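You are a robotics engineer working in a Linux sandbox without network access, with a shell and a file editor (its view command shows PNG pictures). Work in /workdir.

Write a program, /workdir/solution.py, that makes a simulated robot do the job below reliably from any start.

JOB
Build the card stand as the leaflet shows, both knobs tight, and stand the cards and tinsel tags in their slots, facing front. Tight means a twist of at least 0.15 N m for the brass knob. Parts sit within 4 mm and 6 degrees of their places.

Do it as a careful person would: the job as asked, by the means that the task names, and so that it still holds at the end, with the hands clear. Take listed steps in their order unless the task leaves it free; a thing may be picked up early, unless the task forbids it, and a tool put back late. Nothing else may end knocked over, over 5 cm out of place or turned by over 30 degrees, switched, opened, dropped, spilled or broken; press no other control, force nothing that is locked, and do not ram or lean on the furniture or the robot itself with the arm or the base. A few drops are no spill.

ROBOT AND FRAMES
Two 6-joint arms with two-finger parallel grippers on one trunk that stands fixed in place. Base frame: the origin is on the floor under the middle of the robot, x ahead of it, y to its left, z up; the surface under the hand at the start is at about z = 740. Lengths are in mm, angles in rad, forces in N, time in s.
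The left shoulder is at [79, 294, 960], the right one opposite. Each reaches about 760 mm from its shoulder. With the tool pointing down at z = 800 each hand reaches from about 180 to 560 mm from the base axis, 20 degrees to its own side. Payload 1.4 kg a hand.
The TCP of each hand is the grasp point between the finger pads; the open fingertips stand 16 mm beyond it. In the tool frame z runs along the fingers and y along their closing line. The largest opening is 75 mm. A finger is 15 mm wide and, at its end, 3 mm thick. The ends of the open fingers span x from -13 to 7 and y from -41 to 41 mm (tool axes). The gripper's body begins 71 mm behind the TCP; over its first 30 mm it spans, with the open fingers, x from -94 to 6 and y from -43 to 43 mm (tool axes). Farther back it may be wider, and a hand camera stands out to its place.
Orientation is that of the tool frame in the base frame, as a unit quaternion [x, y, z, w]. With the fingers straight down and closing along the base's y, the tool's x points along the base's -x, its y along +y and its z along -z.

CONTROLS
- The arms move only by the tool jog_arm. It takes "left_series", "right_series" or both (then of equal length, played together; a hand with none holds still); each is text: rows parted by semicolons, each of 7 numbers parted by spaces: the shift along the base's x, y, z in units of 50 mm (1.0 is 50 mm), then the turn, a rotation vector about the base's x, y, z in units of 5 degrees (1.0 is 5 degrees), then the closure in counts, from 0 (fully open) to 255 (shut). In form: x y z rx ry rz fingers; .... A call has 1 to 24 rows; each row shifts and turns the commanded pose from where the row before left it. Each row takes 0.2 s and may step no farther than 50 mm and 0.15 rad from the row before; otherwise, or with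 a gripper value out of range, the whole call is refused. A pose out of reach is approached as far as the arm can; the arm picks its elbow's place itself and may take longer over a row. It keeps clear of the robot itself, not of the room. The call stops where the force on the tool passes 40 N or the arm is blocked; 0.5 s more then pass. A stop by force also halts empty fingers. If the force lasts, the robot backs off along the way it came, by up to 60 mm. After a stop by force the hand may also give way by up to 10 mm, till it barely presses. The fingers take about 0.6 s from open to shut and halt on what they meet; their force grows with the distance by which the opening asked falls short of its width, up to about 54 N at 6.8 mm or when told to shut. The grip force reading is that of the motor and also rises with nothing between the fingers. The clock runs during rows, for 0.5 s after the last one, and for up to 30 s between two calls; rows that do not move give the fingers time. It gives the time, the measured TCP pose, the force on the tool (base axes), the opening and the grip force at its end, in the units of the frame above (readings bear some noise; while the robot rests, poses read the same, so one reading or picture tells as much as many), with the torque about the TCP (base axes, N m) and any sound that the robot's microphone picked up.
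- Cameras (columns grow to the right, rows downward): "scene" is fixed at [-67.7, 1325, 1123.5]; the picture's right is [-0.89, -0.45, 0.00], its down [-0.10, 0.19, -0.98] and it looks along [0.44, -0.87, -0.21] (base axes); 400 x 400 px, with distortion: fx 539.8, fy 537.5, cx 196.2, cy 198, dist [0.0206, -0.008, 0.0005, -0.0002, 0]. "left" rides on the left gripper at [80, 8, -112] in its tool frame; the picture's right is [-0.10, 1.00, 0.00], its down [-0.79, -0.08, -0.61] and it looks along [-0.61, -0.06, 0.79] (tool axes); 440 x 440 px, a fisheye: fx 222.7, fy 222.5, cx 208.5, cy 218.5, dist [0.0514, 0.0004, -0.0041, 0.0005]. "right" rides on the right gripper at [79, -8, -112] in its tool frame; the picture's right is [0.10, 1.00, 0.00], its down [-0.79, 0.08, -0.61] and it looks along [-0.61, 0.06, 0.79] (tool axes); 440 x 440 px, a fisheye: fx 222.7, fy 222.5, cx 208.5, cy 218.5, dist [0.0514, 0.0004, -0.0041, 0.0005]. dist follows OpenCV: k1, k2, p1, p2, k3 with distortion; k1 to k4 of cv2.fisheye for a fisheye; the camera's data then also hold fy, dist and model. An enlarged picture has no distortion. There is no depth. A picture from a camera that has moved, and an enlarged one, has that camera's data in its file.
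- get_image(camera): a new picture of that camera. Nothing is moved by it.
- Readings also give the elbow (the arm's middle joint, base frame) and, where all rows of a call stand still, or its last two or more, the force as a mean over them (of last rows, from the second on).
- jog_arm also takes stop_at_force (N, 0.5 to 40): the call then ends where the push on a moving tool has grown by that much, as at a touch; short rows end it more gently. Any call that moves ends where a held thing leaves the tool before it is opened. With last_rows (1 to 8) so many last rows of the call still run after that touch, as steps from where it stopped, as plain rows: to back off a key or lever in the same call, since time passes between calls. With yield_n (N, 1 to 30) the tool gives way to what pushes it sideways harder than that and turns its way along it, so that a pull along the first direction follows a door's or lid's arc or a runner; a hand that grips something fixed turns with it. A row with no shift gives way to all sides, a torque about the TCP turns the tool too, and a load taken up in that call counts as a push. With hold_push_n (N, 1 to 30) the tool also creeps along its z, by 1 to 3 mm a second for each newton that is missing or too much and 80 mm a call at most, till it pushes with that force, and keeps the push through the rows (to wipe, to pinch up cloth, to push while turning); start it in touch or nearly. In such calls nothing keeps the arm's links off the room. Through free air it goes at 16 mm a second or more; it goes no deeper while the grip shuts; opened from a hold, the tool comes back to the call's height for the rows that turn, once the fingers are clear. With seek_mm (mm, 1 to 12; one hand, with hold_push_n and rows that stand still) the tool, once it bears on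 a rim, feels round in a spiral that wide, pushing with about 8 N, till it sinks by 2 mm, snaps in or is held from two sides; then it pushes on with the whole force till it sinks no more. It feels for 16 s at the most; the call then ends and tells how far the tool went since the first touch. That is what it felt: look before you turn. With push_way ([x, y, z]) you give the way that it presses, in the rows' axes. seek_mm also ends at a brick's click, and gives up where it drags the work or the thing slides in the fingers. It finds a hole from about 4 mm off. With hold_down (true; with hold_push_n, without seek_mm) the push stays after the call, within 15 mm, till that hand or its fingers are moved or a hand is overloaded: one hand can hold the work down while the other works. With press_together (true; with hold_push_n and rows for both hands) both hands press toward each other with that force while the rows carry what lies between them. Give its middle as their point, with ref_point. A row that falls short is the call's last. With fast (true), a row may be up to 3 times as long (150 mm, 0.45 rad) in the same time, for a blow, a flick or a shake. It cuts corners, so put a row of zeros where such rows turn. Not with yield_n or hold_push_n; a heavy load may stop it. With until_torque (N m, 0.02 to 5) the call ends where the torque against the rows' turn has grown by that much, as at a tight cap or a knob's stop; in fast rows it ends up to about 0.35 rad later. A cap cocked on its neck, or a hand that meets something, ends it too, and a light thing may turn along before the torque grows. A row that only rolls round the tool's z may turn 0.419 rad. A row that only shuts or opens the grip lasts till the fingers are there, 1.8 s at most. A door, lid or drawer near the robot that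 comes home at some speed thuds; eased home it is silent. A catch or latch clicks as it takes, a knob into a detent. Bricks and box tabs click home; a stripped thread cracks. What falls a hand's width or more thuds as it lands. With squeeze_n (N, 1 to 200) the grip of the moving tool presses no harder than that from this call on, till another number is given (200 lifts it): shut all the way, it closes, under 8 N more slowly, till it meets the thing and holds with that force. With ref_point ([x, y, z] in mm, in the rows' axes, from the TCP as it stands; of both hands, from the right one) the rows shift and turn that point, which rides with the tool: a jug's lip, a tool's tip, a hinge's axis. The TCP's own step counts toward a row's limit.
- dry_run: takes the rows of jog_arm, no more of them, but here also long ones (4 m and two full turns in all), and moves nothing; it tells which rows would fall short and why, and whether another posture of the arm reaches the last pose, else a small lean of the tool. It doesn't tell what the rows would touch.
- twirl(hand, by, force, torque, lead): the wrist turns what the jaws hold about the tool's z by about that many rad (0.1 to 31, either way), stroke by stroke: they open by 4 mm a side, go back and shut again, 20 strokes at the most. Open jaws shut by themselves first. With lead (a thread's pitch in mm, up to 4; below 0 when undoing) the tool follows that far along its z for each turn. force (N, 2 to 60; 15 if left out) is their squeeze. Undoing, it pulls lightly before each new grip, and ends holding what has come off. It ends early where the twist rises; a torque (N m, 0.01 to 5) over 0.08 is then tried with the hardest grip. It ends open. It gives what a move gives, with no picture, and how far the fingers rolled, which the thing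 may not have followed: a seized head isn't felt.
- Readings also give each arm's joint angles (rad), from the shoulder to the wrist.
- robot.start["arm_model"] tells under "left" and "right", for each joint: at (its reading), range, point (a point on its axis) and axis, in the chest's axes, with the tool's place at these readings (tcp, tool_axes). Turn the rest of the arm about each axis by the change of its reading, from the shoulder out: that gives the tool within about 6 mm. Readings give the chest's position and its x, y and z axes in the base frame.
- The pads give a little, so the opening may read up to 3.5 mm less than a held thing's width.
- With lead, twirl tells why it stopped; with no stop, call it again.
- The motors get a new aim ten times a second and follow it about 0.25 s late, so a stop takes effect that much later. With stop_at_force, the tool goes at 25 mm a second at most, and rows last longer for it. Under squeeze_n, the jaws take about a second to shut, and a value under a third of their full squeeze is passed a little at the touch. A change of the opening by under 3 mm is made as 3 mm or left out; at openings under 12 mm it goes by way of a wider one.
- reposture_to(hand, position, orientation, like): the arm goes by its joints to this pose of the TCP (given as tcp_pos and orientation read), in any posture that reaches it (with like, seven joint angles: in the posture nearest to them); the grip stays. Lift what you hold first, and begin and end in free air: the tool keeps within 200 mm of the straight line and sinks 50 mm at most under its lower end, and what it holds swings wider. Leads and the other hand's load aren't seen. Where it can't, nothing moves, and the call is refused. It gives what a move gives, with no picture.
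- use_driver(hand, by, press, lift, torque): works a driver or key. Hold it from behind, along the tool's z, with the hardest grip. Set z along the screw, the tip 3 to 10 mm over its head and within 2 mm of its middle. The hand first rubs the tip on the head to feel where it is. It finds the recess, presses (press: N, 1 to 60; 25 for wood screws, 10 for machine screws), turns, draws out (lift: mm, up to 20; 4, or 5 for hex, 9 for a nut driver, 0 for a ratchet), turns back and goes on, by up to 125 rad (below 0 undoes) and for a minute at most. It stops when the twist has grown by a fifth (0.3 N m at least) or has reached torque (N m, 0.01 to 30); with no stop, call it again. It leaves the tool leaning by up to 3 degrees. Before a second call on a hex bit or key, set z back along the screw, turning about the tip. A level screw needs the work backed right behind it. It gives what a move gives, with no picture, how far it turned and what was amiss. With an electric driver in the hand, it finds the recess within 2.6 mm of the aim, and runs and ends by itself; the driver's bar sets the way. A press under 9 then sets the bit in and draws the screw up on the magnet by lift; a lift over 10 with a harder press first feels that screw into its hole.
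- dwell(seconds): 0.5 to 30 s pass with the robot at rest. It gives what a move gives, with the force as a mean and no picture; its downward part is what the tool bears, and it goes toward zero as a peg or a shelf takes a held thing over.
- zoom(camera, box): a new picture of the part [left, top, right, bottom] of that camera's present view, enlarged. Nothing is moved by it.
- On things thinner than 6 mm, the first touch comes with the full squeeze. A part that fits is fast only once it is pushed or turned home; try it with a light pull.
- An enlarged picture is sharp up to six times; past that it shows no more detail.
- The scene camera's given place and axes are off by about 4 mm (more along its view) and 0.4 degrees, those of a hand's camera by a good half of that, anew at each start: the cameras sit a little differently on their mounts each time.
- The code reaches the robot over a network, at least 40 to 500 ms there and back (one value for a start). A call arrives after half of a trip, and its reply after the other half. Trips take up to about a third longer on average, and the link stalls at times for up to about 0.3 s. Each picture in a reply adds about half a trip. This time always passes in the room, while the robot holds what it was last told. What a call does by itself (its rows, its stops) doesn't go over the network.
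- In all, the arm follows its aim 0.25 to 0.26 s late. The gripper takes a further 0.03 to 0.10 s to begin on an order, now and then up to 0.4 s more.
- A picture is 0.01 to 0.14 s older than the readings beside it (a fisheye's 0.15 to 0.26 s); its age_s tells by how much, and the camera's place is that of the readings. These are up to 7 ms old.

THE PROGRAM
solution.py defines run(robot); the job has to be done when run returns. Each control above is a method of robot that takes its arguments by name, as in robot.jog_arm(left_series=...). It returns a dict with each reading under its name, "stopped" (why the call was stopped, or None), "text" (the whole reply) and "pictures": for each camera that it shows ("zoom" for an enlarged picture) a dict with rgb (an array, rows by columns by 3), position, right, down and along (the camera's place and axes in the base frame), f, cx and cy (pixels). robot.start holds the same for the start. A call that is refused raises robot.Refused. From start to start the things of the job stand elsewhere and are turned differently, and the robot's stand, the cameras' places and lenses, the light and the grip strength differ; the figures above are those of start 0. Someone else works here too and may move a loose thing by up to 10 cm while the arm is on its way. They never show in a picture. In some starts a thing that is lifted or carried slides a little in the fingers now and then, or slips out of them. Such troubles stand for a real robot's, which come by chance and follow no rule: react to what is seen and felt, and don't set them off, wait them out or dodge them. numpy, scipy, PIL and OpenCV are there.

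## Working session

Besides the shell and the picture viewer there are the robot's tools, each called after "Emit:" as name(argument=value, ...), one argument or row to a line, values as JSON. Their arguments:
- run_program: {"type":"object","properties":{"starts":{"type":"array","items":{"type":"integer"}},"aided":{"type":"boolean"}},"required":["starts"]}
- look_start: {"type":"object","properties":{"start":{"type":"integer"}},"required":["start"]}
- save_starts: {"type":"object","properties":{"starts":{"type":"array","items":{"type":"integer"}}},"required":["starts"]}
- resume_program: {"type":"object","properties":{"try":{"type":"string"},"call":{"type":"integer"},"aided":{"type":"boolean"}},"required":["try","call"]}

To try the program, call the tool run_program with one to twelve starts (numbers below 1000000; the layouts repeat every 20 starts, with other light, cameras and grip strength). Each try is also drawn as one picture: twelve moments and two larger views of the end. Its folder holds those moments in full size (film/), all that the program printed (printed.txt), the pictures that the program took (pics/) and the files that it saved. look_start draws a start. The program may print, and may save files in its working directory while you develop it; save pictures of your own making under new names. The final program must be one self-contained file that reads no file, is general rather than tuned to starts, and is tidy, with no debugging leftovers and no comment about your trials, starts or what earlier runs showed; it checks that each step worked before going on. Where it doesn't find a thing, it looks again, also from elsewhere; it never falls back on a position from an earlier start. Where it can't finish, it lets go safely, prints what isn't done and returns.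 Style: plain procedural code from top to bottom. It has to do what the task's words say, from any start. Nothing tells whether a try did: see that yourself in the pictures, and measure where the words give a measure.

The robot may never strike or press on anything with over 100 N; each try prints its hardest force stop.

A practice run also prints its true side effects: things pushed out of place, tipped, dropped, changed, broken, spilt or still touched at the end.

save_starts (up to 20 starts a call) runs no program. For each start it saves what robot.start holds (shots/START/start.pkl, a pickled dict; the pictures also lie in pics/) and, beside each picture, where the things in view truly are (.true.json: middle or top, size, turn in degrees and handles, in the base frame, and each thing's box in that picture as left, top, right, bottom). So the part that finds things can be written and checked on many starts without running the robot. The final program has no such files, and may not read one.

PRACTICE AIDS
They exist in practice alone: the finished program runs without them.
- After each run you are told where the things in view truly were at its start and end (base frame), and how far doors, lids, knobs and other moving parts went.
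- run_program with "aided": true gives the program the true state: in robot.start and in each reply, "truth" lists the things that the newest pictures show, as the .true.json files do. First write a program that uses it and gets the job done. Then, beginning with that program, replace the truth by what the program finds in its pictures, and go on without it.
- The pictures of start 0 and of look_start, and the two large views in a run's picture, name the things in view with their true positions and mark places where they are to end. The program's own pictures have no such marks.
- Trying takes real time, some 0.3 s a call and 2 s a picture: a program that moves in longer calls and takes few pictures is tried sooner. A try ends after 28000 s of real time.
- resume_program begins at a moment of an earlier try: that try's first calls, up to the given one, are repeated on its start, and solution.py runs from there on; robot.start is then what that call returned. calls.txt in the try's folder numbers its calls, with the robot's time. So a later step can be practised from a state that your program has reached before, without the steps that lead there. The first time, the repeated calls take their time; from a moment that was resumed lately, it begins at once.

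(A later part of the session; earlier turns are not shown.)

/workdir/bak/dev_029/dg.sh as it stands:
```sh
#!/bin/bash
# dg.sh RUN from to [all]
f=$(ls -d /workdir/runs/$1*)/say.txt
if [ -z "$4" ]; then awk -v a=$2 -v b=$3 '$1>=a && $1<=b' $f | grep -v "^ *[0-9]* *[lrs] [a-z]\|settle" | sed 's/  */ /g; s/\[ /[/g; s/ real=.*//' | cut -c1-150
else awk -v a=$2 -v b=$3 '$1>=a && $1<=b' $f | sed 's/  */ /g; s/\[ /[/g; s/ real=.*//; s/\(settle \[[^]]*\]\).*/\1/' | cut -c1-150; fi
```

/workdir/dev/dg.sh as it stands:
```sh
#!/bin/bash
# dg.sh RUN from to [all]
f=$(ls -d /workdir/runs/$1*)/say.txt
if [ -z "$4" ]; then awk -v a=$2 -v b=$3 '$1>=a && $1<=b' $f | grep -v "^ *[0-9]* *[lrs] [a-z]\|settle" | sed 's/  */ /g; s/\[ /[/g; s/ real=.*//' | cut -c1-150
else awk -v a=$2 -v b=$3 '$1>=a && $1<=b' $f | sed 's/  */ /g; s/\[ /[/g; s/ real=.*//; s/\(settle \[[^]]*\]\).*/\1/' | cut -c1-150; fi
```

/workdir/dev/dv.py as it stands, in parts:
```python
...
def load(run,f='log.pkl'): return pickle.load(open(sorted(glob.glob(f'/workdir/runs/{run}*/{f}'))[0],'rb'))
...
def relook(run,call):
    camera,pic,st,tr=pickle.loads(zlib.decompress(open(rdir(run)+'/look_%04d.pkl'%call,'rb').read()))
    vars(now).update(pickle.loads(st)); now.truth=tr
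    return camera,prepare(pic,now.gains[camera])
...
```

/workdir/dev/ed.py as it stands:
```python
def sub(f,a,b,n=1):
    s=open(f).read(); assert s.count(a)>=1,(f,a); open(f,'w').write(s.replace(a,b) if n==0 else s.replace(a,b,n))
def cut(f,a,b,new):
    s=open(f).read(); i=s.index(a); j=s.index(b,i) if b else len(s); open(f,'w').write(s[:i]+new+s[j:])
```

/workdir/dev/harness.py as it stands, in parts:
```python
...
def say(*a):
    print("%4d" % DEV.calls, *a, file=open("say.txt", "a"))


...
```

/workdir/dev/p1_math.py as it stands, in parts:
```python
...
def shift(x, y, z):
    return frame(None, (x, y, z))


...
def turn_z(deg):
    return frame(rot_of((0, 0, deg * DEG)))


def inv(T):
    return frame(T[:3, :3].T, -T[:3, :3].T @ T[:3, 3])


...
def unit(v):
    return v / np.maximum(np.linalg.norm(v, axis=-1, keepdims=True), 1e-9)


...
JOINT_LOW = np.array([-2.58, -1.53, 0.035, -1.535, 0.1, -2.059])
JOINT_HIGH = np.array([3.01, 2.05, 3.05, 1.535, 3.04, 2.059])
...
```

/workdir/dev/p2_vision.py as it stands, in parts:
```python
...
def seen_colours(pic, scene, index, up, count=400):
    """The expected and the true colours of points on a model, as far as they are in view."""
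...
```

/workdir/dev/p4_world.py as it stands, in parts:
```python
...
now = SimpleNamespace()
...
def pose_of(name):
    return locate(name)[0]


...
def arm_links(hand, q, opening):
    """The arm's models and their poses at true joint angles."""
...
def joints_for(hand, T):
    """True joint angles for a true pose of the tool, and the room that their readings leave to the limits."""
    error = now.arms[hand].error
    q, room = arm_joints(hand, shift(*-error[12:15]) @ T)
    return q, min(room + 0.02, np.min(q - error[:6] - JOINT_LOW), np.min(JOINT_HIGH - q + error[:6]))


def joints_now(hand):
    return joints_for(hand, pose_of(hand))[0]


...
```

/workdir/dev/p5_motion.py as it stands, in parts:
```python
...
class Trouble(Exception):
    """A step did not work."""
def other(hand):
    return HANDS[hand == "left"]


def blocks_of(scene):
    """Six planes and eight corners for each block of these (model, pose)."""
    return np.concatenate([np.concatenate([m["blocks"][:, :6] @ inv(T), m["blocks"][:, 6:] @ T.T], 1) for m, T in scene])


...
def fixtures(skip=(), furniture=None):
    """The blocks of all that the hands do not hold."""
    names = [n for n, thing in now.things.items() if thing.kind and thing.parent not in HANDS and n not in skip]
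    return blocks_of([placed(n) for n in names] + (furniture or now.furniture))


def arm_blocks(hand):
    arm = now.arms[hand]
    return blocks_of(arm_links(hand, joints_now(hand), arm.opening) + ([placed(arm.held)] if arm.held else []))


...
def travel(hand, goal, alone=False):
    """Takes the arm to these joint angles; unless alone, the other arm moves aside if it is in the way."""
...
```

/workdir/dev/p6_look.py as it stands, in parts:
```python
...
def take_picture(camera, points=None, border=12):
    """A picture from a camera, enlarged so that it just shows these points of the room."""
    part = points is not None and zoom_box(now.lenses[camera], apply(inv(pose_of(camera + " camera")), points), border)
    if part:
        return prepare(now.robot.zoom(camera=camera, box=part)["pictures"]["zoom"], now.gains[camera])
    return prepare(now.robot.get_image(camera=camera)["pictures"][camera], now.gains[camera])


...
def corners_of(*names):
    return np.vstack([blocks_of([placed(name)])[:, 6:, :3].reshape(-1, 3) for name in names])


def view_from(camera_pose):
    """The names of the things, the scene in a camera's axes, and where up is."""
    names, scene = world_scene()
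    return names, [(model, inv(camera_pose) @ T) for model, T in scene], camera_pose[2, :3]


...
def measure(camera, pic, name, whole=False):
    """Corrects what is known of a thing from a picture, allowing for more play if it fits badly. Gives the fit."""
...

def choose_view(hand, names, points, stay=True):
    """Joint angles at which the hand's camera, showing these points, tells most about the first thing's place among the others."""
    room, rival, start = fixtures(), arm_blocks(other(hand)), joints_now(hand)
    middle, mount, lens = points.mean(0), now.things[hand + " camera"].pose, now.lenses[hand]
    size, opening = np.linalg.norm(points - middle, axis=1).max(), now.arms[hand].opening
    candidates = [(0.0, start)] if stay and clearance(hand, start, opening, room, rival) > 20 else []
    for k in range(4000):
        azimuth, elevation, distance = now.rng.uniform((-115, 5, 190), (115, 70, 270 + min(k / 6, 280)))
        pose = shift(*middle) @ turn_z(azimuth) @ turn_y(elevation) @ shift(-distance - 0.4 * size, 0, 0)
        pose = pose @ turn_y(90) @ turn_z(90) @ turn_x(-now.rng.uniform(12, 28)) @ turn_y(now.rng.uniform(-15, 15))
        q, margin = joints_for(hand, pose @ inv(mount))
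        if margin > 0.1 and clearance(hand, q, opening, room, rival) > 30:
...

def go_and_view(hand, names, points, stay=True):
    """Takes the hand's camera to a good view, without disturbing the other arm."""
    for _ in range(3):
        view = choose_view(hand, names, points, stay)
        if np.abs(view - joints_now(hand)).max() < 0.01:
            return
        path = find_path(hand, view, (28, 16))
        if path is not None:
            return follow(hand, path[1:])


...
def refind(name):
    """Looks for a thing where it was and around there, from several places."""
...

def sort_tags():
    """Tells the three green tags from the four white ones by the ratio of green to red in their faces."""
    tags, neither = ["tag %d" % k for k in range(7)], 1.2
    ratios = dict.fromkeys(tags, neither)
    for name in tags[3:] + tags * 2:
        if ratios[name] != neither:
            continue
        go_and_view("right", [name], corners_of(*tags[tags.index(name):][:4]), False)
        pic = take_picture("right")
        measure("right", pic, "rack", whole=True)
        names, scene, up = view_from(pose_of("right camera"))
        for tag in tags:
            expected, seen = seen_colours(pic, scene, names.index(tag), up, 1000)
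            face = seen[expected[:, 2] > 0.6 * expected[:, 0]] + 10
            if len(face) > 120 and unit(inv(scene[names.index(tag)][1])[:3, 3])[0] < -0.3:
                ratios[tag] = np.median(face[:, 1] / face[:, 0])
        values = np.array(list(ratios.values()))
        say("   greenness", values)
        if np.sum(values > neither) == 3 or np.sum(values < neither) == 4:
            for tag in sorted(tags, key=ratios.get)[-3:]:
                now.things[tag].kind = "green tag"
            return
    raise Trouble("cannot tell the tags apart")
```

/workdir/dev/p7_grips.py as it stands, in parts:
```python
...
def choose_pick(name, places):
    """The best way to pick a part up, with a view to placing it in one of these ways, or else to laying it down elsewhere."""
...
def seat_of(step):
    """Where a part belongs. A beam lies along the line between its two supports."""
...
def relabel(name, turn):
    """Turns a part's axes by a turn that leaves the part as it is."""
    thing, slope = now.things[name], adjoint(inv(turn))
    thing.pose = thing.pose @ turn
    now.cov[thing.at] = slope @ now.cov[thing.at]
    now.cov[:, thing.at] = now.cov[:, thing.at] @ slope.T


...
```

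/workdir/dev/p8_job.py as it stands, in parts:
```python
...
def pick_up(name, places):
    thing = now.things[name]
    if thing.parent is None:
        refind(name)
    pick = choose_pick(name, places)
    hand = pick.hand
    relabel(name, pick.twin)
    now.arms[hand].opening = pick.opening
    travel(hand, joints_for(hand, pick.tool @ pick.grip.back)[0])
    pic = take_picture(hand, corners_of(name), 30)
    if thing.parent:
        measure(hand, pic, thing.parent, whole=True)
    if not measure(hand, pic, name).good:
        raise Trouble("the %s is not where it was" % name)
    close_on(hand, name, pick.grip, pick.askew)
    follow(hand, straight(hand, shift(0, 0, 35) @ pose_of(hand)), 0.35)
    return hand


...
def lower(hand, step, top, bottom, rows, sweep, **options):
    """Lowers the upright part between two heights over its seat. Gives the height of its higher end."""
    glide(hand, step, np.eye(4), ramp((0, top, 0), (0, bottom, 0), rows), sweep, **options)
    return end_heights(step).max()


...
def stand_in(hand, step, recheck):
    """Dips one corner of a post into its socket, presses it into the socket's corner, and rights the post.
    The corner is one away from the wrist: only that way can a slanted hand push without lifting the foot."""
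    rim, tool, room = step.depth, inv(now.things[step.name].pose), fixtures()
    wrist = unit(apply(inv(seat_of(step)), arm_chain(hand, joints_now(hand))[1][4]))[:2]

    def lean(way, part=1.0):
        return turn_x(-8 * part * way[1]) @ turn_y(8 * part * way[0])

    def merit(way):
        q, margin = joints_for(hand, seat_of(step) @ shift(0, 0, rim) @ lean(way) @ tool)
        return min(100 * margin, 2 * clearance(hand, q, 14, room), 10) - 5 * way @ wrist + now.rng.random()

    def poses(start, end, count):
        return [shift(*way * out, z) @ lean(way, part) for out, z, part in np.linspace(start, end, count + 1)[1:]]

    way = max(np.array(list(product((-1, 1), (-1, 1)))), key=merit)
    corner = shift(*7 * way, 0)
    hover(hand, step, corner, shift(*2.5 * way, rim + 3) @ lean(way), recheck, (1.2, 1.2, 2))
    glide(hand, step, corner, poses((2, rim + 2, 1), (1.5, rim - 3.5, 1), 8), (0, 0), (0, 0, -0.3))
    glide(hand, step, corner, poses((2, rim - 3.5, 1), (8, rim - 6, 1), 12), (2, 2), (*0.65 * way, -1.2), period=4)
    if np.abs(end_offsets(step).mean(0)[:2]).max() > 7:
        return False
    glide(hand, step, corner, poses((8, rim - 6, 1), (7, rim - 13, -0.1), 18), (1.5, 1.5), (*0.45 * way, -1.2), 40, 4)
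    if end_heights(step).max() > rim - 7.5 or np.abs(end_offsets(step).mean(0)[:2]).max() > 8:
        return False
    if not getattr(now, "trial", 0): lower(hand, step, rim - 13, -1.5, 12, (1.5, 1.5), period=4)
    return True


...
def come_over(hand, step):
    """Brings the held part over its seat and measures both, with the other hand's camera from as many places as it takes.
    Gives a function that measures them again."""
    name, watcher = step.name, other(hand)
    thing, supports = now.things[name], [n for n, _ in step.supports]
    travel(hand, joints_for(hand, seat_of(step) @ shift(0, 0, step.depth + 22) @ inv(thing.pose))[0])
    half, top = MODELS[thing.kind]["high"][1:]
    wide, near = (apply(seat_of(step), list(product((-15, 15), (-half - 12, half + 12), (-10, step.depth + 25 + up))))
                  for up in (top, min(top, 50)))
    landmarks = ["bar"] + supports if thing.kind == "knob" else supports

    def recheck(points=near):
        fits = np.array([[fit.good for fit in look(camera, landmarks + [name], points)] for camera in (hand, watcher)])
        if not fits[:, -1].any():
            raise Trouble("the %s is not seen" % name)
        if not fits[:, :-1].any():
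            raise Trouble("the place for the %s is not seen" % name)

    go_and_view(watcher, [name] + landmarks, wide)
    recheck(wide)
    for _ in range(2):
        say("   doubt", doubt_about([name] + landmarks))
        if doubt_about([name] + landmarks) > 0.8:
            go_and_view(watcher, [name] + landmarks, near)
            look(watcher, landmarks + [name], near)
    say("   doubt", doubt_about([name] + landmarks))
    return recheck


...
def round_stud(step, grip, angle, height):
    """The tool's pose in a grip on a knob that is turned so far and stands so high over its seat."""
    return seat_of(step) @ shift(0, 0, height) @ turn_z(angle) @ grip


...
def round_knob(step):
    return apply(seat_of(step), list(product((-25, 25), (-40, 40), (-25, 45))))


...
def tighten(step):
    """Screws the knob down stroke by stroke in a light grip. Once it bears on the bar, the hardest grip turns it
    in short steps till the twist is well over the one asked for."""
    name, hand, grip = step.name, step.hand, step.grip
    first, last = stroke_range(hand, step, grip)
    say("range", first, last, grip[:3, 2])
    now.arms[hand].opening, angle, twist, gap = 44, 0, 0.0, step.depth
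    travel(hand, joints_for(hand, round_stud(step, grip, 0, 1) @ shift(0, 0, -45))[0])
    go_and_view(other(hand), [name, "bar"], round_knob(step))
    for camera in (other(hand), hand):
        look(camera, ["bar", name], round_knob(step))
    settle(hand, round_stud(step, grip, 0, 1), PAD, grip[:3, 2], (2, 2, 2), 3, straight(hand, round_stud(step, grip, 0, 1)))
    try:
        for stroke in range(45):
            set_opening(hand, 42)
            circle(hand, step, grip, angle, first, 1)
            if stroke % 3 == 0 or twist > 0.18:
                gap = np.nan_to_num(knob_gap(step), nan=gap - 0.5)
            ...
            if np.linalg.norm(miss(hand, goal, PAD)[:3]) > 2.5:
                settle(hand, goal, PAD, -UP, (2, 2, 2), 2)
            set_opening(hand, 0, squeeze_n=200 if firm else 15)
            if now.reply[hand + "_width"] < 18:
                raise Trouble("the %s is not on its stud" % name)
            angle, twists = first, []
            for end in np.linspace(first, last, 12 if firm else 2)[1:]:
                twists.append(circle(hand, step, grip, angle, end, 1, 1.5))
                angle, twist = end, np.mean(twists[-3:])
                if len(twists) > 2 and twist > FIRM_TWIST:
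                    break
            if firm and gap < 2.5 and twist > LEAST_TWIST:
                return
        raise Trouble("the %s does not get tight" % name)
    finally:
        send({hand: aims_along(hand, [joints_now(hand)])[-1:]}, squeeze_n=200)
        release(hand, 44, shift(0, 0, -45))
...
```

View /workdir/pics/a.png

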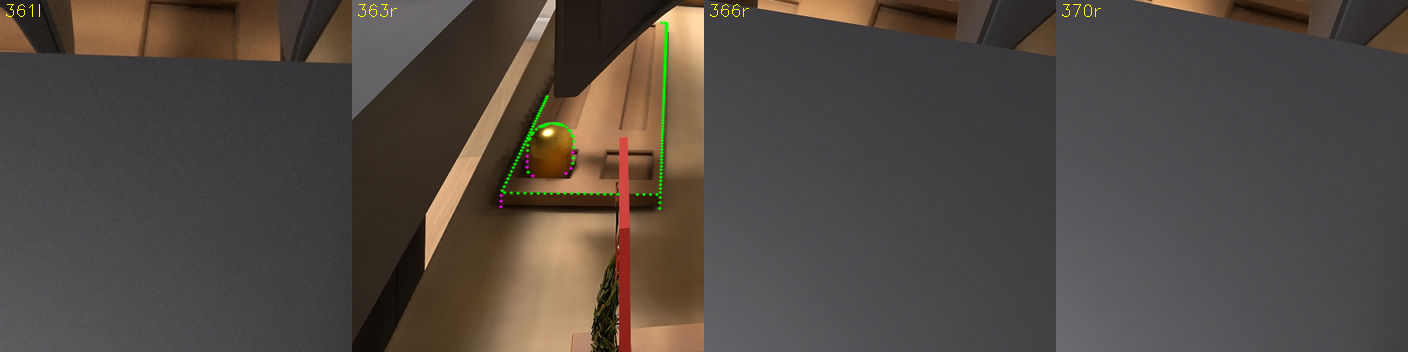

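```bash
cd /workdir/dev; cat > /tmp/q.py <<'E'
exec(open('/workdir/dev/dv.py').read())
import pickle,glob
for run,c in (("029_start14",423),("029_start14",444),("029_start19",17)):
    log=pickle.load(open(glob.glob('/workdir/runs/%s*/log.pkl'%run)[0],'rb'))
    e=log[c-1]
    print(type(e), (list(e.keys()) if isinstance(e,dict) else len(e)))
    for x in (log[c-1],):
        r=x[-1] if not isinstance(x,dict) else x
        t=r.get('text') or r.get('reply',{}).get('text')
        print(t[:330]); print([ (k,v) for k,v in r.items() if 'joint' in k])
print(JOINT_LOW,JOINT_HIGH)
E
python3 /tmp/q.py; ./dg.sh 029_start14 418 424 all; grep -n "def joints_for" -A28 p1_math.py p4_world.py | cut -d- -f3- | head -60
```

```text
<class 'tuple'> 4
time_s: 1009.1
left_tcp_pos: [511.4, -45.5, 1044.8]
left_orientation: [0.347, 0.802, -0.268, 0.406]
left_contact_force: [-0.5, 0.7, 0.1]
left_wrist_torque: [0.01, 0.01, 0.03]
left_width: 43.7
left_grip_force: 0.1
left_joint angles: [0.552, 0.513, 0.0, 1.215, 0.447, 1.201, -0.07]
left_elbow: [187.2, 221.9, 1190.1]
right_tcp_pos: 
[('left_joint angles', [0.552, 0.513, 0.0, 1.215, 0.447, 1.201, -0.07]), ('right_joint angles', [0.407, 0.773, 0.0, 0.777, 1.145, 2.274, 0.909]), ("right joints allow a turn about the tool's z of", [1.047, 0.0])]
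<class 'tuple'> 4
time_s: 1052.9
left_tcp_pos: [529.8, -79.8, 1052.8]
left_orientation: [0.405, 0.75, -0.32, 0.413]
left_contact_force: [-2.5, 1.1, -0.5]
left_wrist_torque: [0.03, 0.02, 0.0]
left_width: 43.7
left_grip_force: 0.1
left_joint angles: [0.548, 0.679, 0.0, 0.969, 0.478, 1.038, -0.141]
left_elbow: [218.8, 203.1, 1164.8]
right_tcp_pos: [
[('left_joint angles', [0.548, 0.679, 0.0, 0.969, 0.478, 1.038, -0.141]), ('right_joint angles', [0.368, 0.609, 0.0, 1.154, 0.808, 2.142, 0.639]), ("right joints allow a turn about the tool's z of", [1.396, 0.0])]
<class 'tuple'> 4
time_s: 33.0
left_tcp_pos: [382.3, 418.9, 996.4]
left_orientation: [-0.088, 0.986, 0.01, 0.14]
left_contact_force: [-2.0, -1.1, -0.4]
left_wrist_torque: [0.02, 0.0, 0.01]
left_width: 75.1
left_grip_force: 0.0
left_joint angles: [-0.358, 0.185, 0.0, 1.546, 1.134, 1.515, -0.175]
left_elbow: [124.0, 323.9, 1219.9]
right_tcp_pos: [2
[('left_joint angles', [-0.358, 0.185, 0.0, 1.546, 1.134, 1.515, -0.175]), ('right_joint angles', [1.089, 0.667, 0.0, 1.641, 0.86, 1.401, -0.415]), ("right joints allow a turn about the tool's z of", [2.618, -0.524])]
[-2.58 -1.53  0.04 -1.53  0.1  -2.06] [3.01 2.05 3.05 1.53 3.04 2.06]
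 418 gap l [-0.5 -0.3 7.3] -0.2 ['m0.77 w13', 'm0.64 w34'] [7.3]
 419 gap r [-0.2 1.8 6.5] -0.3 ['m0.90 w15', 'm0.85 w19'] [7.3 6.1]
 420 circle -90 [1.4 0.8 8.7] ang -90.0 j6 0.01 0.04 23.9 
 423 TROUBLE knob 1 a pose is out of reach
 423 refind knob 1
p4_world.py:161:def joints_for(hand, T):
    """True joint angles for a true pose of the tool, and the room that their readings leave to the limits."""
    error = now.arms[hand].error
    q, room = arm_joints(hand, shift(*-error[12:15]) @ T)
    return q, min(room + 0.02, np.min(q - error[:6] - JOINT_LOW), np.min(JOINT_HIGH - q + error[:6]))


def joints_now(hand):
    return joints_for(hand, pose_of(hand))[0]


def world_scene():
    """The names of all things, and the models and poses of these, the table, the trunk and the arms."""
    names = [name for name, thing in now.things.items() if thing.kind]
    scene = [(MODELS[now.things[name].kind], pose_of(name)) for name in names] + now.furniture[:2]
    for hand in HANDS:
        scene += arm_links(hand, joints_now(hand), now.reply[hand + "_width"])
    return names, scene
```

```bash
cd /workdir/dev; cat > /tmp/q.py <<'E'
exec(open('/workdir/dev/dv.py').read())
import pickle,glob
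for run,c in (("029_start14",423),("029_start14",444),("029_start19",17)):
    log=pickle.load(open(glob.glob('/workdir/runs/%s*/log.pkl'%run)[0],'rb'))
    for k in range(c-3,c+1):
        r=log[k][-1]; t=r['text']
        print(k, log[k][0] if isinstance(log[k][0],str) else log[k][1], r.get('right_joint angles'), [l[:300] for l in t.split('\n') if 'reach' in l])
E
python3 /tmp/q.py; grep "range" ../runs/029_start*/say.txt | sed 's/ real=.*//';  ./dg.sh 029_start14 405 420; grep -n "def arm_joints" -A26 p4_world.py | cut -d- -f2-
```

```text
420 jog_arm [0.387, 0.773, 0.0, 0.845, 1.082, 2.272, 0.881] []
421 jog_arm [0.386, 0.773, 0.0, 0.845, 1.084, 2.272, 0.881] []
422 jog_arm [0.407, 0.773, 0.0, 0.777, 1.145, 2.274, 0.909] ['right hand out of reach, approached as far as the arm can: row 2 (row 2: the arm would meet the other arm; short by 3.0 mm and 0.0 rad)']
423 jog_arm [0.253, 0.689, 0.0, 0.644, 1.229, 1.782, 0.272] []
441 jog_arm [0.37, 0.609, 0.0, 1.154, 0.808, 2.142, 0.641] ['right hand out of reach, approached as far as the arm can: row 1 (row 1: the arm would meet the other arm; short by 5.0 mm and 0.017 rad)']
442 jog_arm [0.368, 0.609, 0.0, 1.154, 0.808, 2.142, 0.639] []
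443 jog_arm [0.368, 0.609, 0.0, 1.154, 0.808, 2.142, 0.639] ['right hand out of reach, approached as far as the arm can: row 1 (row 1: the arm would meet the other arm; short by 5.0 mm and 0.017 rad)']
444 jog_arm [0.065, 0.66, 0.0, 0.766, 1.154, 1.182, -0.588] []
14 jog_arm [0.147, -0.293, 0.0, 2.309, 0.731, 1.887, 0.508] []
15 get_image None []
16 jog_arm [1.089, 0.667, 0.0, 1.641, 0.86, 1.401, -0.415] ["right hand out of reach, approached as far as the arm can: row 17 (row 17: the arm would meet the robot's body; short by 5.0 mm and 0.017 rad)"]
17 jog_arm [0.927, -0.023, 0.0, 2.175, 0.597, 1.319, -0.714] []
../runs/029_start14/say.txt: 221 range 25 -80 [ 0.7  0.1 -0.7]
../runs/029_start14/say.txt: 425 range 25 -90 [ 0.5  0.5 -0.7]
../runs/029_start14/say.txt: 446 range 20 -90 [ 0.5  0.5 -0.7]
../runs/029_start19/say.txt: 222 range 20 -90 [ 0.4  0.2 -0.9]
 405 circle -90 [-1.1 3.5 8.3] ang -89.2 j6 0.05 0.06 23.9 
 406 circle -90 [2.5 3.4 18.7] ang -89.6 j6 0.03 0.02 23.9 
 407 gap l [4.5 5.1 19.1] -0.2 ['m0.90 w12', 'm0.75 w35'] [18.5]
 408 gap r [4.2 2.9 19. ] -0.3 ['m0.95 w14', 'm0.99 w21'] [18.5 19.6]
 410 circle 0 [2.8 -1.8 28.6] ang -1.0 j6 -0.07 -0.06 23.9 
 415 glide [-0.5 -0.8 7.5 | 0.1 0.1 0.0] [7.4 7.5] [1.2, -0.6, 3.0]
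 416 circle -90 [-0.4 0.7 7.9] ang -89.3 j6 0.07 0.07 23.9 
 417 circle -90 [1. 0.9 9.6] ang -89.9 j6 0.02 0.03 23.9 
 418 gap l [-0.5 -0.3 7.3] -0.2 ['m0.77 w13', 'm0.64 w34'] [7.3]
 419 gap r [-0.2 1.8 6.5] -0.3 ['m0.90 w15', 'm0.85 w19'] [7.3 6.1]
 420 circle -90 [1.4 0.8 8.7] ang -90.0 j6 0.01 0.04 23.9 
```

```bash
cd /workdir/dev; cat > /tmp/q.py <<'E'
exec(open('/workdir/dev/dv.py').read())
for run,cs in (("029_start22",(10,12)),("029_start14",(10,12)),("029_start19",(10,12,14,16))):
  for c in cs:
    camera,pic=relook(run,c)
    measure("right", pic, "rack", whole=True)
    names, scene, up = view_from(pose_of("right camera")); out=[]
    for k in range(7):
        tag="tag %d"%k
        expected, seen = seen_colours(pic, scene, names.index(tag), up, 1000)
        face = seen[expected[:, 2] > 0.6 * expected[:, 0]] + 10
        r=face[:,1]/face[:,0] if len(face) else np.zeros(1)
        out.append("%3d %.1f g%.2f f%.1f"%(len(face),np.median(r),np.mean(r>1.6),unit(inv(scene[names.index(tag)][1])[:3, 3])[0]))
    print(run[-2:],c," | ".join(out))
E
python3 /tmp/q.py; cat p3_models.py | sed -n 1,99p
```

```text
22 10   0 0.0 g0.00 f0.1 | 230 0.8 g0.00 f-0.1 | 368 0.9 g0.00 f-0.3 | 387 3.7 g0.77 f-0.4 | 285 0.9 g0.00 f-0.5 | 242 2.9 g0.67 f-0.6 | 216 0.9 g0.00 f-0.7
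22 12 449 3.6 g0.71 f-0.5 | 279 0.9 g0.00 f-0.6 | 242 0.9 g0.00 f-0.7 | 204 1.3 g0.45 f-0.7 | 158 0.8 g0.00 f-0.8 | 141 1.0 g0.19 f-0.8 | 117 0.8 g0.00 f-0.9
14 10   0 0.0 g0.00 f0.1 | 228 0.8 g0.00 f-0.1 | 370 0.9 g0.00 f-0.3 | 384 3.7 g0.79 f-0.4 | 283 0.9 g0.00 f-0.5 | 240 3.3 g0.73 f-0.6 | 214 0.9 g0.00 f-0.7
14 12 437 3.7 g0.71 f-0.5 | 309 0.9 g0.00 f-0.6 | 256 0.9 g0.00 f-0.7 | 193 1.5 g0.49 f-0.7 | 124 0.8 g0.00 f-0.8 |  91 0.9 g0.24 f-0.8 |  65 0.8 g0.00 f-0.9
19 10   0 0.0 g0.00 f0.4 |   0 0.0 g0.00 f0.3 |   0 0.0 g0.00 f0.1 | 140 0.8 g0.00 f-0.0 | 311 0.8 g0.00 f-0.2 | 380 2.6 g0.71 f-0.3 | 379 0.8 g0.00 f-0.5
19 12   0 0.0 g0.00 f0.3 |   0 0.0 g0.00 f0.1 |   9 0.5 g0.00 f-0.0 | 316 1.8 g0.59 f-0.2 | 390 0.8 g0.00 f-0.3 | 372 3.3 g0.72 f-0.5 | 295 0.9 g0.00 f-0.6
19 14 156 0.7 g0.00 f-0.1 | 324 0.8 g0.00 f-0.2 | 382 0.8 g0.00 f-0.4 | 369 3.2 g0.76 f-0.5 | 285 0.9 g0.00 f-0.6 | 248 2.6 g0.64 f-0.7 | 222 0.8 g0.00 f-0.7
19 16 212 1.6 g0.50 f-0.1 | 381 0.8 g0.00 f-0.3 | 386 0.9 g0.00 f-0.4 | 305 3.6 g0.71 f-0.5 | 258 0.9 g0.00 f-0.6 | 215 1.9 g0.54 f-0.7 | 116 0.8 g0.00 f-0.8


# ---------------------------------------------------------------- the parts
# A part's model has x through its thickness, y along its length and z up from its foot.

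WOOD, PINE, TRAY, DARK, WHITE = (160, 128, 85), (230, 200, 125), (178, 130, 78), (70, 55, 35), (235, 232, 195)
RED, GREEN, BLUE, BRASS, BLACK = (155, 55, 48), (70, 128, 80), (59, 78, 108), (130, 90, 22), (55, 55, 48)
CARD_THICK = 2.3


def slot_marks(top, length, middles, colour):
    return [box(around(0, 3.4), around(y, length), (top, top + 0.05), colour, "mark") for y in middles]


def base_model():
    pieces = [box((-85, 85), (-170, 170), (0, 22), PINE), box((-85.05, -85), (-70, 70), (4, 18), (210, 90, 75), "mark")]
    for s in (-1, 1):
        pieces += [box(around(65, 32), around(s * 148, 32), (22, 56), PINE),
                   box(around(65, 14.8), around(s * 148, 14.8), (56, 56.05), DARK, "mark"),
                   box((-78.8, 42.2), around(s * 118, 10.2), (22, 22.05), DARK, "mark")]
    return make_model(pieces)


def side_model():
    pieces, blocks = [], []
    for y, top in ((40, 40), (0, 78), (-40, 116)):
        pieces += [box((-4.5, 4.5), (y - 20, y + 20), (0, top - 8), WHITE)]
        pieces += [box((-4.5, 4.5), (y + s * 11.4, y + s * 20), (top - 8, top), WHITE) for s in (-1, 1)]
        blocks += [box((-4.5, 4.5), (y - 20, y + 20), (0, top), WHITE)]
    return make_model(pieces, blocks)


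def rail_model(colour, length, middles):
    pieces = [box((-11, 11), (-165, 165), (6, 26), colour)]
    pieces += [box((-11, 11), ys, (0, 6), colour) for ys in ((-165, -123), (-113, 113), (123, 165))]
    return make_model(pieces + slot_marks(26, length, middles, np.multiply(colour, 0.45)),
                      [box((-11, 11), (-165, 165), (0, 26), colour)])


def bar_model():
    holes = [prism(disc(4.3, 8, y), 2, ends, (110, 110, 95), "mark") for y in (-148, 148) for ends in ((20, 20.05), (-0.05, 0))]
    return make_model([box((-11, 11), (-165, 165), (0, 20), WHITE)] + slot_marks(20, 179, [0], (110, 110, 95)) + holes)


def post_model():
    return make_model([box((-7, 7), (-7, 7), (0, 170), (250, 210, 135)), prism(disc(3, 8), 2, (170, 197.5), (90, 70, 35), "shiny")])


def knob_model():
    rings = ((12.4, 0), (12.4, 16), (10.2, 20.3), (5.3, 23.3))
    return make_model([hull([(x, y, z) for r, z in rings for x, y in disc(r, 16)], BRASS, "shiny")],
                      [box((-12.5, 12.5), (-12.5, 12.5), (0, 24), BRASS)])


def card_model(width, height, colour, face=None):
    card, front = box(around(0, CARD_THICK), around(0, width), (0, height), colour), -CARD_THICK / 2
    return make_model([card] + [box((front - 0.05, front), around(0, width), (0, height), face, "mark")] * bool(face), [card])


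def tag_model(colour):
    outline = [(s * y, z) for s in (-1, 1) for y, z in ((35.2, 0), (35.2, 83), (20, 99))]
    face = [(s * y, z) for s in (-1, 1) for y, z in ((33.6, 1.5), (33.6, 82.3), (19.3, 97.5))]
    front = -CARD_THICK / 2
    card, tinsel = prism(outline, 0, (front, -front), (205, 52, 34)), box((-9, front), (-18, 18), (32, 72), (125, 115, 45), "rough")
    return make_model([card, prism(face, 0, (front - 0.05, front), colour, "mark"), tinsel], [card, tinsel])


@lru_cache(maxsize=None)
def hand_model(opening):
    pieces = [box((-97, 8), (-43, 43), (-89, -68), BLACK, "rough"), box((-75, -14), (-31, 31), (-150, -89), BLACK, "rough"),
              box((-14, 75), (-12, 12), (-133, -117), BLACK, "rough"), box((75, 104), (-21, 21), (-140, -117), BLACK, "rough")]
    sections = ((16, -7, 3), (-15, -33, 7), (-52, -90, 23), (-68, -97, 23))
    for s in (-1, 1):
        for pair in zip(sections, sections[1:]):
            pieces.append(hull([(x, s * (opening / 2 + y), z) for z, back, thick in pair
                                for x in (back, 7.5) for y in (0, thick)], BLACK, "rough"))
    return make_model(pieces, pieces[:3] + [box((72, 104), (-21, 21), (-140, -105), BLACK)] + pieces[4:])


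WRIST = make_model([box((-42, 42), (-38, 38), (-36, 105), BLACK, "rough")])
FOREARM_LINK = make_model([box((-100, -20), (-40, 40), (-40, 200), WHITE, "rough"),
                           box((-90, 36), (-42, 42), (200, 281), BLACK, "rough")])
UPPER_LINK = make_model([box((-45, 45), (-50, 50), (-45, 305), WHITE, "rough")])
TABLE = make_model([box((-3000, 3000), (-3000, 3000), (TABLE_Z - 300, TABLE_Z), WOOD, "rough")])
TRUNK = make_model([box((-200, 165), (-410, 410), (772, 864), BLACK, "rough"), box((-200, 100), (-70, 70), (864, 1600), BLACK, "rough")]
                   + [box((15, 105), around(y, 90), (864, 950), BLACK, "rough") for y in (-300, 300)])
LEAFLET = make_model([hull([(x, y, z) for y in (30, 560) for x, z in ((145, 0), (230, 320), (400, 0), (400, 320))], WHITE)])
TUB = make_model([box((160, 420), (-340, -108), (0, 120), WHITE)])
RACK = make_model([box((-35, 305), (-82, 168), (0, 20), TRAY)])
POST_TRAY = make_model([box((-41, 41), (-162, 106), (0, 9), TRAY)])

HOLDERS = ("base", "rack", "post tray")
BEAMS = ("red rail", "green rail", "blue rail", "bar")
MODELS = {"base": base_model(), "side": side_model(), "post": post_model(), "bar": bar_model(), "knob": knob_model(),
          "red rail": rail_model(RED, 73, (-118.5, -39.5, 39.5, 118.5)), "green rail": rail_model(GREEN, 73, (-79, 0, 79)),
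          "blue rail": rail_model(BLUE, 141, (-75, 75)), "winter card": card_model(178, 127, (245, 250, 220)),
          "navy card": card_model(140, 108, (200, 190, 160), (60, 68, 90)), "yellow card": card_model(140, 108, (165, 140, 45), (235, 215, 170)),
          "green tag": tag_model((38, 125, 58)), "white tag": tag_model((215, 180, 145)),
          "rack": RACK, "post tray": POST_TRAY}
```

```bash
cd /workdir/dev; cat > /tmp/e.py <<'E'
exec(open('/workdir/dev/ed.py').read())
s=open('p6_look.py').read()
i=s.index('def sort_tags():')
s=s[:i]+'''def sort_tags():
    """Tells the three green tags from the four white ones by the share of green in their faces."""
    tags, shares, neither = ["tag %d" % k for k in range(7)], {}, 0.1
    for name in tags[3:] + tags * 2:
        if name in shares:
            continue
        go_and_view("right", [name], corners_of(*tags[tags.index(name):][:4]), False)
        pic = take_picture("right")
        measure("right", pic, "rack", whole=True)
        names, scene, up = view_from(pose_of("right camera"))
        for tag in tags:
            expected, seen = seen_colours(pic, scene, names.index(tag), up, 1000)
            face = seen[expected[:, 2] > 0.6 * expected[:, 0]] + 10
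            if len(face) > 120 and unit(inv(scene[names.index(tag)][1])[:3, 3])[0] < -0.3:
                shares[tag] = max(shares.get(tag, 0), np.mean(face[:, 1] > 1.6 * face[:, 0]))
        values = np.array([shares.get(tag, neither) for tag in tags])
        say("   greenness", 10 * values)
        if np.sum(values > neither) == 3 or np.sum(values < neither) == 4:
            break
    for k in np.argsort(values)[-3:]:
        now.things[tags[k]].kind = "green tag"
'''
open('p6_look.py','w').write(s)
sub('p6_look.py','''def choose_view(hand, names, points, stay=True):
    """Joint angles at which the hand's camera, showing these points, tells most about the first thing's place among the others."""
    room, rival, start = fixtures(), arm_blocks(other(hand)), joints_now(hand)
''','''def choose_view(hand, names, points, stay, busy):
    """Joint angles at which the hand's camera, showing these points, tells most about the first thing's place among the others.
    It keeps away from the poses (busy) that the other hand is about to take."""
    room, start = fixtures(), joints_now(hand)
    rival = np.concatenate([arm_blocks(other(hand))] + [blocks_of(arm_links(other(hand), joints_for(other(hand), T)[0], 44)) for T in busy])
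''')
sub('p6_look.py','''def go_and_view(hand, names, points, stay=True):''','''def go_and_view(hand, names, points, stay=True, busy=()):''')
sub('p6_look.py','''choose_view(hand, names, points, stay)
''','''choose_view(hand, names, points, stay, busy)
''')
sub('p8_job.py','''    thing = now.things[name]
    if thing.parent is None:
        refind(name)
    pick = choose_pick(name, places)
    hand = pick.hand
    relabel(name, pick.twin)
    now.arms[hand].opening = pick.opening
    travel(hand, joints_for(hand, pick.tool @ pick.grip.back)[0])
    pic = take_picture(hand, corners_of(name), 30)
    if thing.parent:
        measure(hand, pic, thing.parent, whole=True)
    if not measure(hand, pic, name).good:
        raise Trouble("the %s is not where it was" % name)
''','''    def seen():
        pic = take_picture(hand, corners_of(name), 30)
        if thing.parent:
            measure(hand, pic, thing.parent, whole=True)
        return measure(hand, pic, name)

    thing = now.things[name]
    if thing.parent is None:
        refind(name)
    pick = choose_pick(name, places)
    hand, ready = pick.hand, pick.tool @ pick.grip.back
    relabel(name, pick.twin)
    now.arms[hand].opening = pick.opening
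    travel(hand, joints_for(hand, ready)[0])
    fit = seen()
    if fit.weight < 3:                       # it is hidden from here
        go_and_view(hand, [name], corners_of(name), False)
        fit = seen()
        travel(hand, joints_for(hand, ready)[0])
    if not fit.good:
        raise Trouble("the %s is not where it was" % name)
''')
sub('p8_job.py','''    landmarks = ["bar"] + supports if thing.kind == "knob" else supports
''','''    landmarks, turns = (["bar"] + supports, (20, -35, -90)) if thing.kind == "knob" else (supports, (0,))
    busy = [seat_of(step) @ turn_z(angle) @ inv(thing.pose) @ shift(0, 0, -back) for angle in turns for back in (0, 45)]
''')
sub('p8_job.py','go_and_view(watcher, [name] + landmarks, wide)','go_and_view(watcher, [name] + landmarks, wide, busy=busy)')
sub('p8_job.py','go_and_view(watcher, [name] + landmarks, near)','go_and_view(watcher, [name] + landmarks, near, busy=busy)')
sub('p8_job.py','''    go_and_view(other(hand), [name, "bar"], round_knob(step))
''','''    busy = [round_stud(step, grip, angle, 1) @ shift(0, 0, -back) for angle in np.linspace(first, last, 3) for back in (0, 45)]
    go_and_view(other(hand), [name, "bar"], round_knob(step), busy=busy)
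''')
sub('p8_job.py','np.mean(twists[-3:])','np.median(twists[-3:])')
sub('p8_job.py','    if not getattr(now, "trial", 0): lower(','    lower(')
E
python3 /tmp/e.py && cat mk.py && cat harness.py | head -80; python3 mk.py
```

```text
"""python3 mk.py [final] | [exp.py [RUN CALL]] [-q]"""
import sys,glob,base64,zlib
args=[a for a in sys.argv[1:] if a!='-q']
src=''.join(open(f).read() for f in sorted(glob.glob('/workdir/dev/p[1-9]_*.py')))
if args[:1]!=['final']:
    state,call=None,0
    if len(args)>2:
        call=int(args[2]); f=sorted(glob.glob(f'/workdir/runs/{args[1]}*/state_{call:04d}.pkl'))[0]
        state=base64.b64encode(zlib.compress(open(f,'rb').read())).decode()
    src+=open('/workdir/dev/harness.py').read()+f'\nSTATE={state!r}\nFIRST_CALL={call}\nFRESH={len(args)==1}\nVERBOSE={"-q" not in sys.argv}\n'
    if args: src+=open('/workdir/dev/'+args[0]).read()
compile(src,'solution.py','exec')
open('/workdir/solution.py','w').write(src); print(len(src.splitlines()),'lines')


# ================================================================ development harness
import pickle, base64, zlib, time, traceback
np.set_printoptions(precision=1, suppress=True, linewidth=170)
DEV = SimpleNamespace(calls=0, pics=0, shot=0, truth=None, log=[], t0=time.time())
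TRUE_NAMES = {"stand base": "base", "stepped side": "side", "top bar": "bar", "tinsel tag": "tag"}


class Spy:
    def __init__(self, robot):
        self.robot, self.start, self.Refused = robot, robot.start, robot.Refused

    def __getattr__(self, name):
        def call(**kw):
            r = getattr(self.robot, name)(**kw)
            DEV.calls += 1
            DEV.pics += name in ("zoom", "get_image")
            if r.get("truth") and name in ("zoom", "get_image"):
                DEV.truth = r["truth"]
            if r.get("stopped"):
                say("STOPPED", r["stopped"])
            DEV.log.append((DEV.calls, name, kw, {k: v for k, v in r.items() if k != "pictures"}))
            return r
        return call


def say(*a):
    print("%4d" % DEV.calls, *a, file=open("say.txt", "a"))


def pretty(step):
    return "[%5.1f %5.1f %5.1f |%5.1f %5.1f %5.1f]" % tuple(step / [1, 1, 1, DEG, DEG, DEG])


def freeze():
    d = {k: v for k, v in vars(now).items() if k not in ("robot", "lenses")}
    d["reply"] = {k: v for k, v in now.reply.items() if k not in ("pictures", "truth")}
    d["lenses"] = {c: dict({k: v for k, v in l.items() if k not in ("rgb", "image")}, image=np.zeros((l["image"].shape[0], 1))) for c, l in now.lenses.items()}
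    return pickle.dumps(d)


def checkpoint(label):
    open("state_%04d.pkl" % DEV.calls, "wb").write(freeze())
    say("==", label, "t=%.0f real=%.0f pics=%d" % (now.reply["time_s"], time.time() - DEV.t0, DEV.pics), "cpu=%.0f" % time.process_time())


_measure, _take_picture = measure, take_picture


def take_picture(camera, *a, **k):
    pic = _take_picture(camera, *a, **k)
    pic["call"] = DEV.calls
    open("look_%04d.pkl" % DEV.calls, "wb").write(zlib.compress(pickle.dumps((camera, {k: v for k, v in pic.items() if k != "image"}, freeze(), DEV.truth)), 1))
    return pic


def measure(camera, pic, name, *a, **k):
    fit = _measure(camera, pic, name, *a, **k)
    if VERBOSE or not fit.good:
        say("   %s %-11s m%.2f w%4.1f c%.2f %s %s" % (camera[0], name, fit.matched, fit.weight, fit.colour, pretty(fit.step), "" if fit.good else "BAD"))
    return fit


def traced(name, show=lambda *a: ""):
    inner = globals()[name]

    def outer(*a, **k):
        if name in CHECKPOINTS:
            checkpoint(name + " " + str(show(*a)))
        else:
            say(" ", name, show(*a))
        return inner(*a, **k)
    globals()[name] = outer


CHECKPOINTS = ("do_step", "insert", "tighten")
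traced("tighten", lambda s: s.name)
traced("do_step", lambda s, *a: s.name)
traced("insert", lambda h, s, *a: h + " " + s.name)
2309 lines
```

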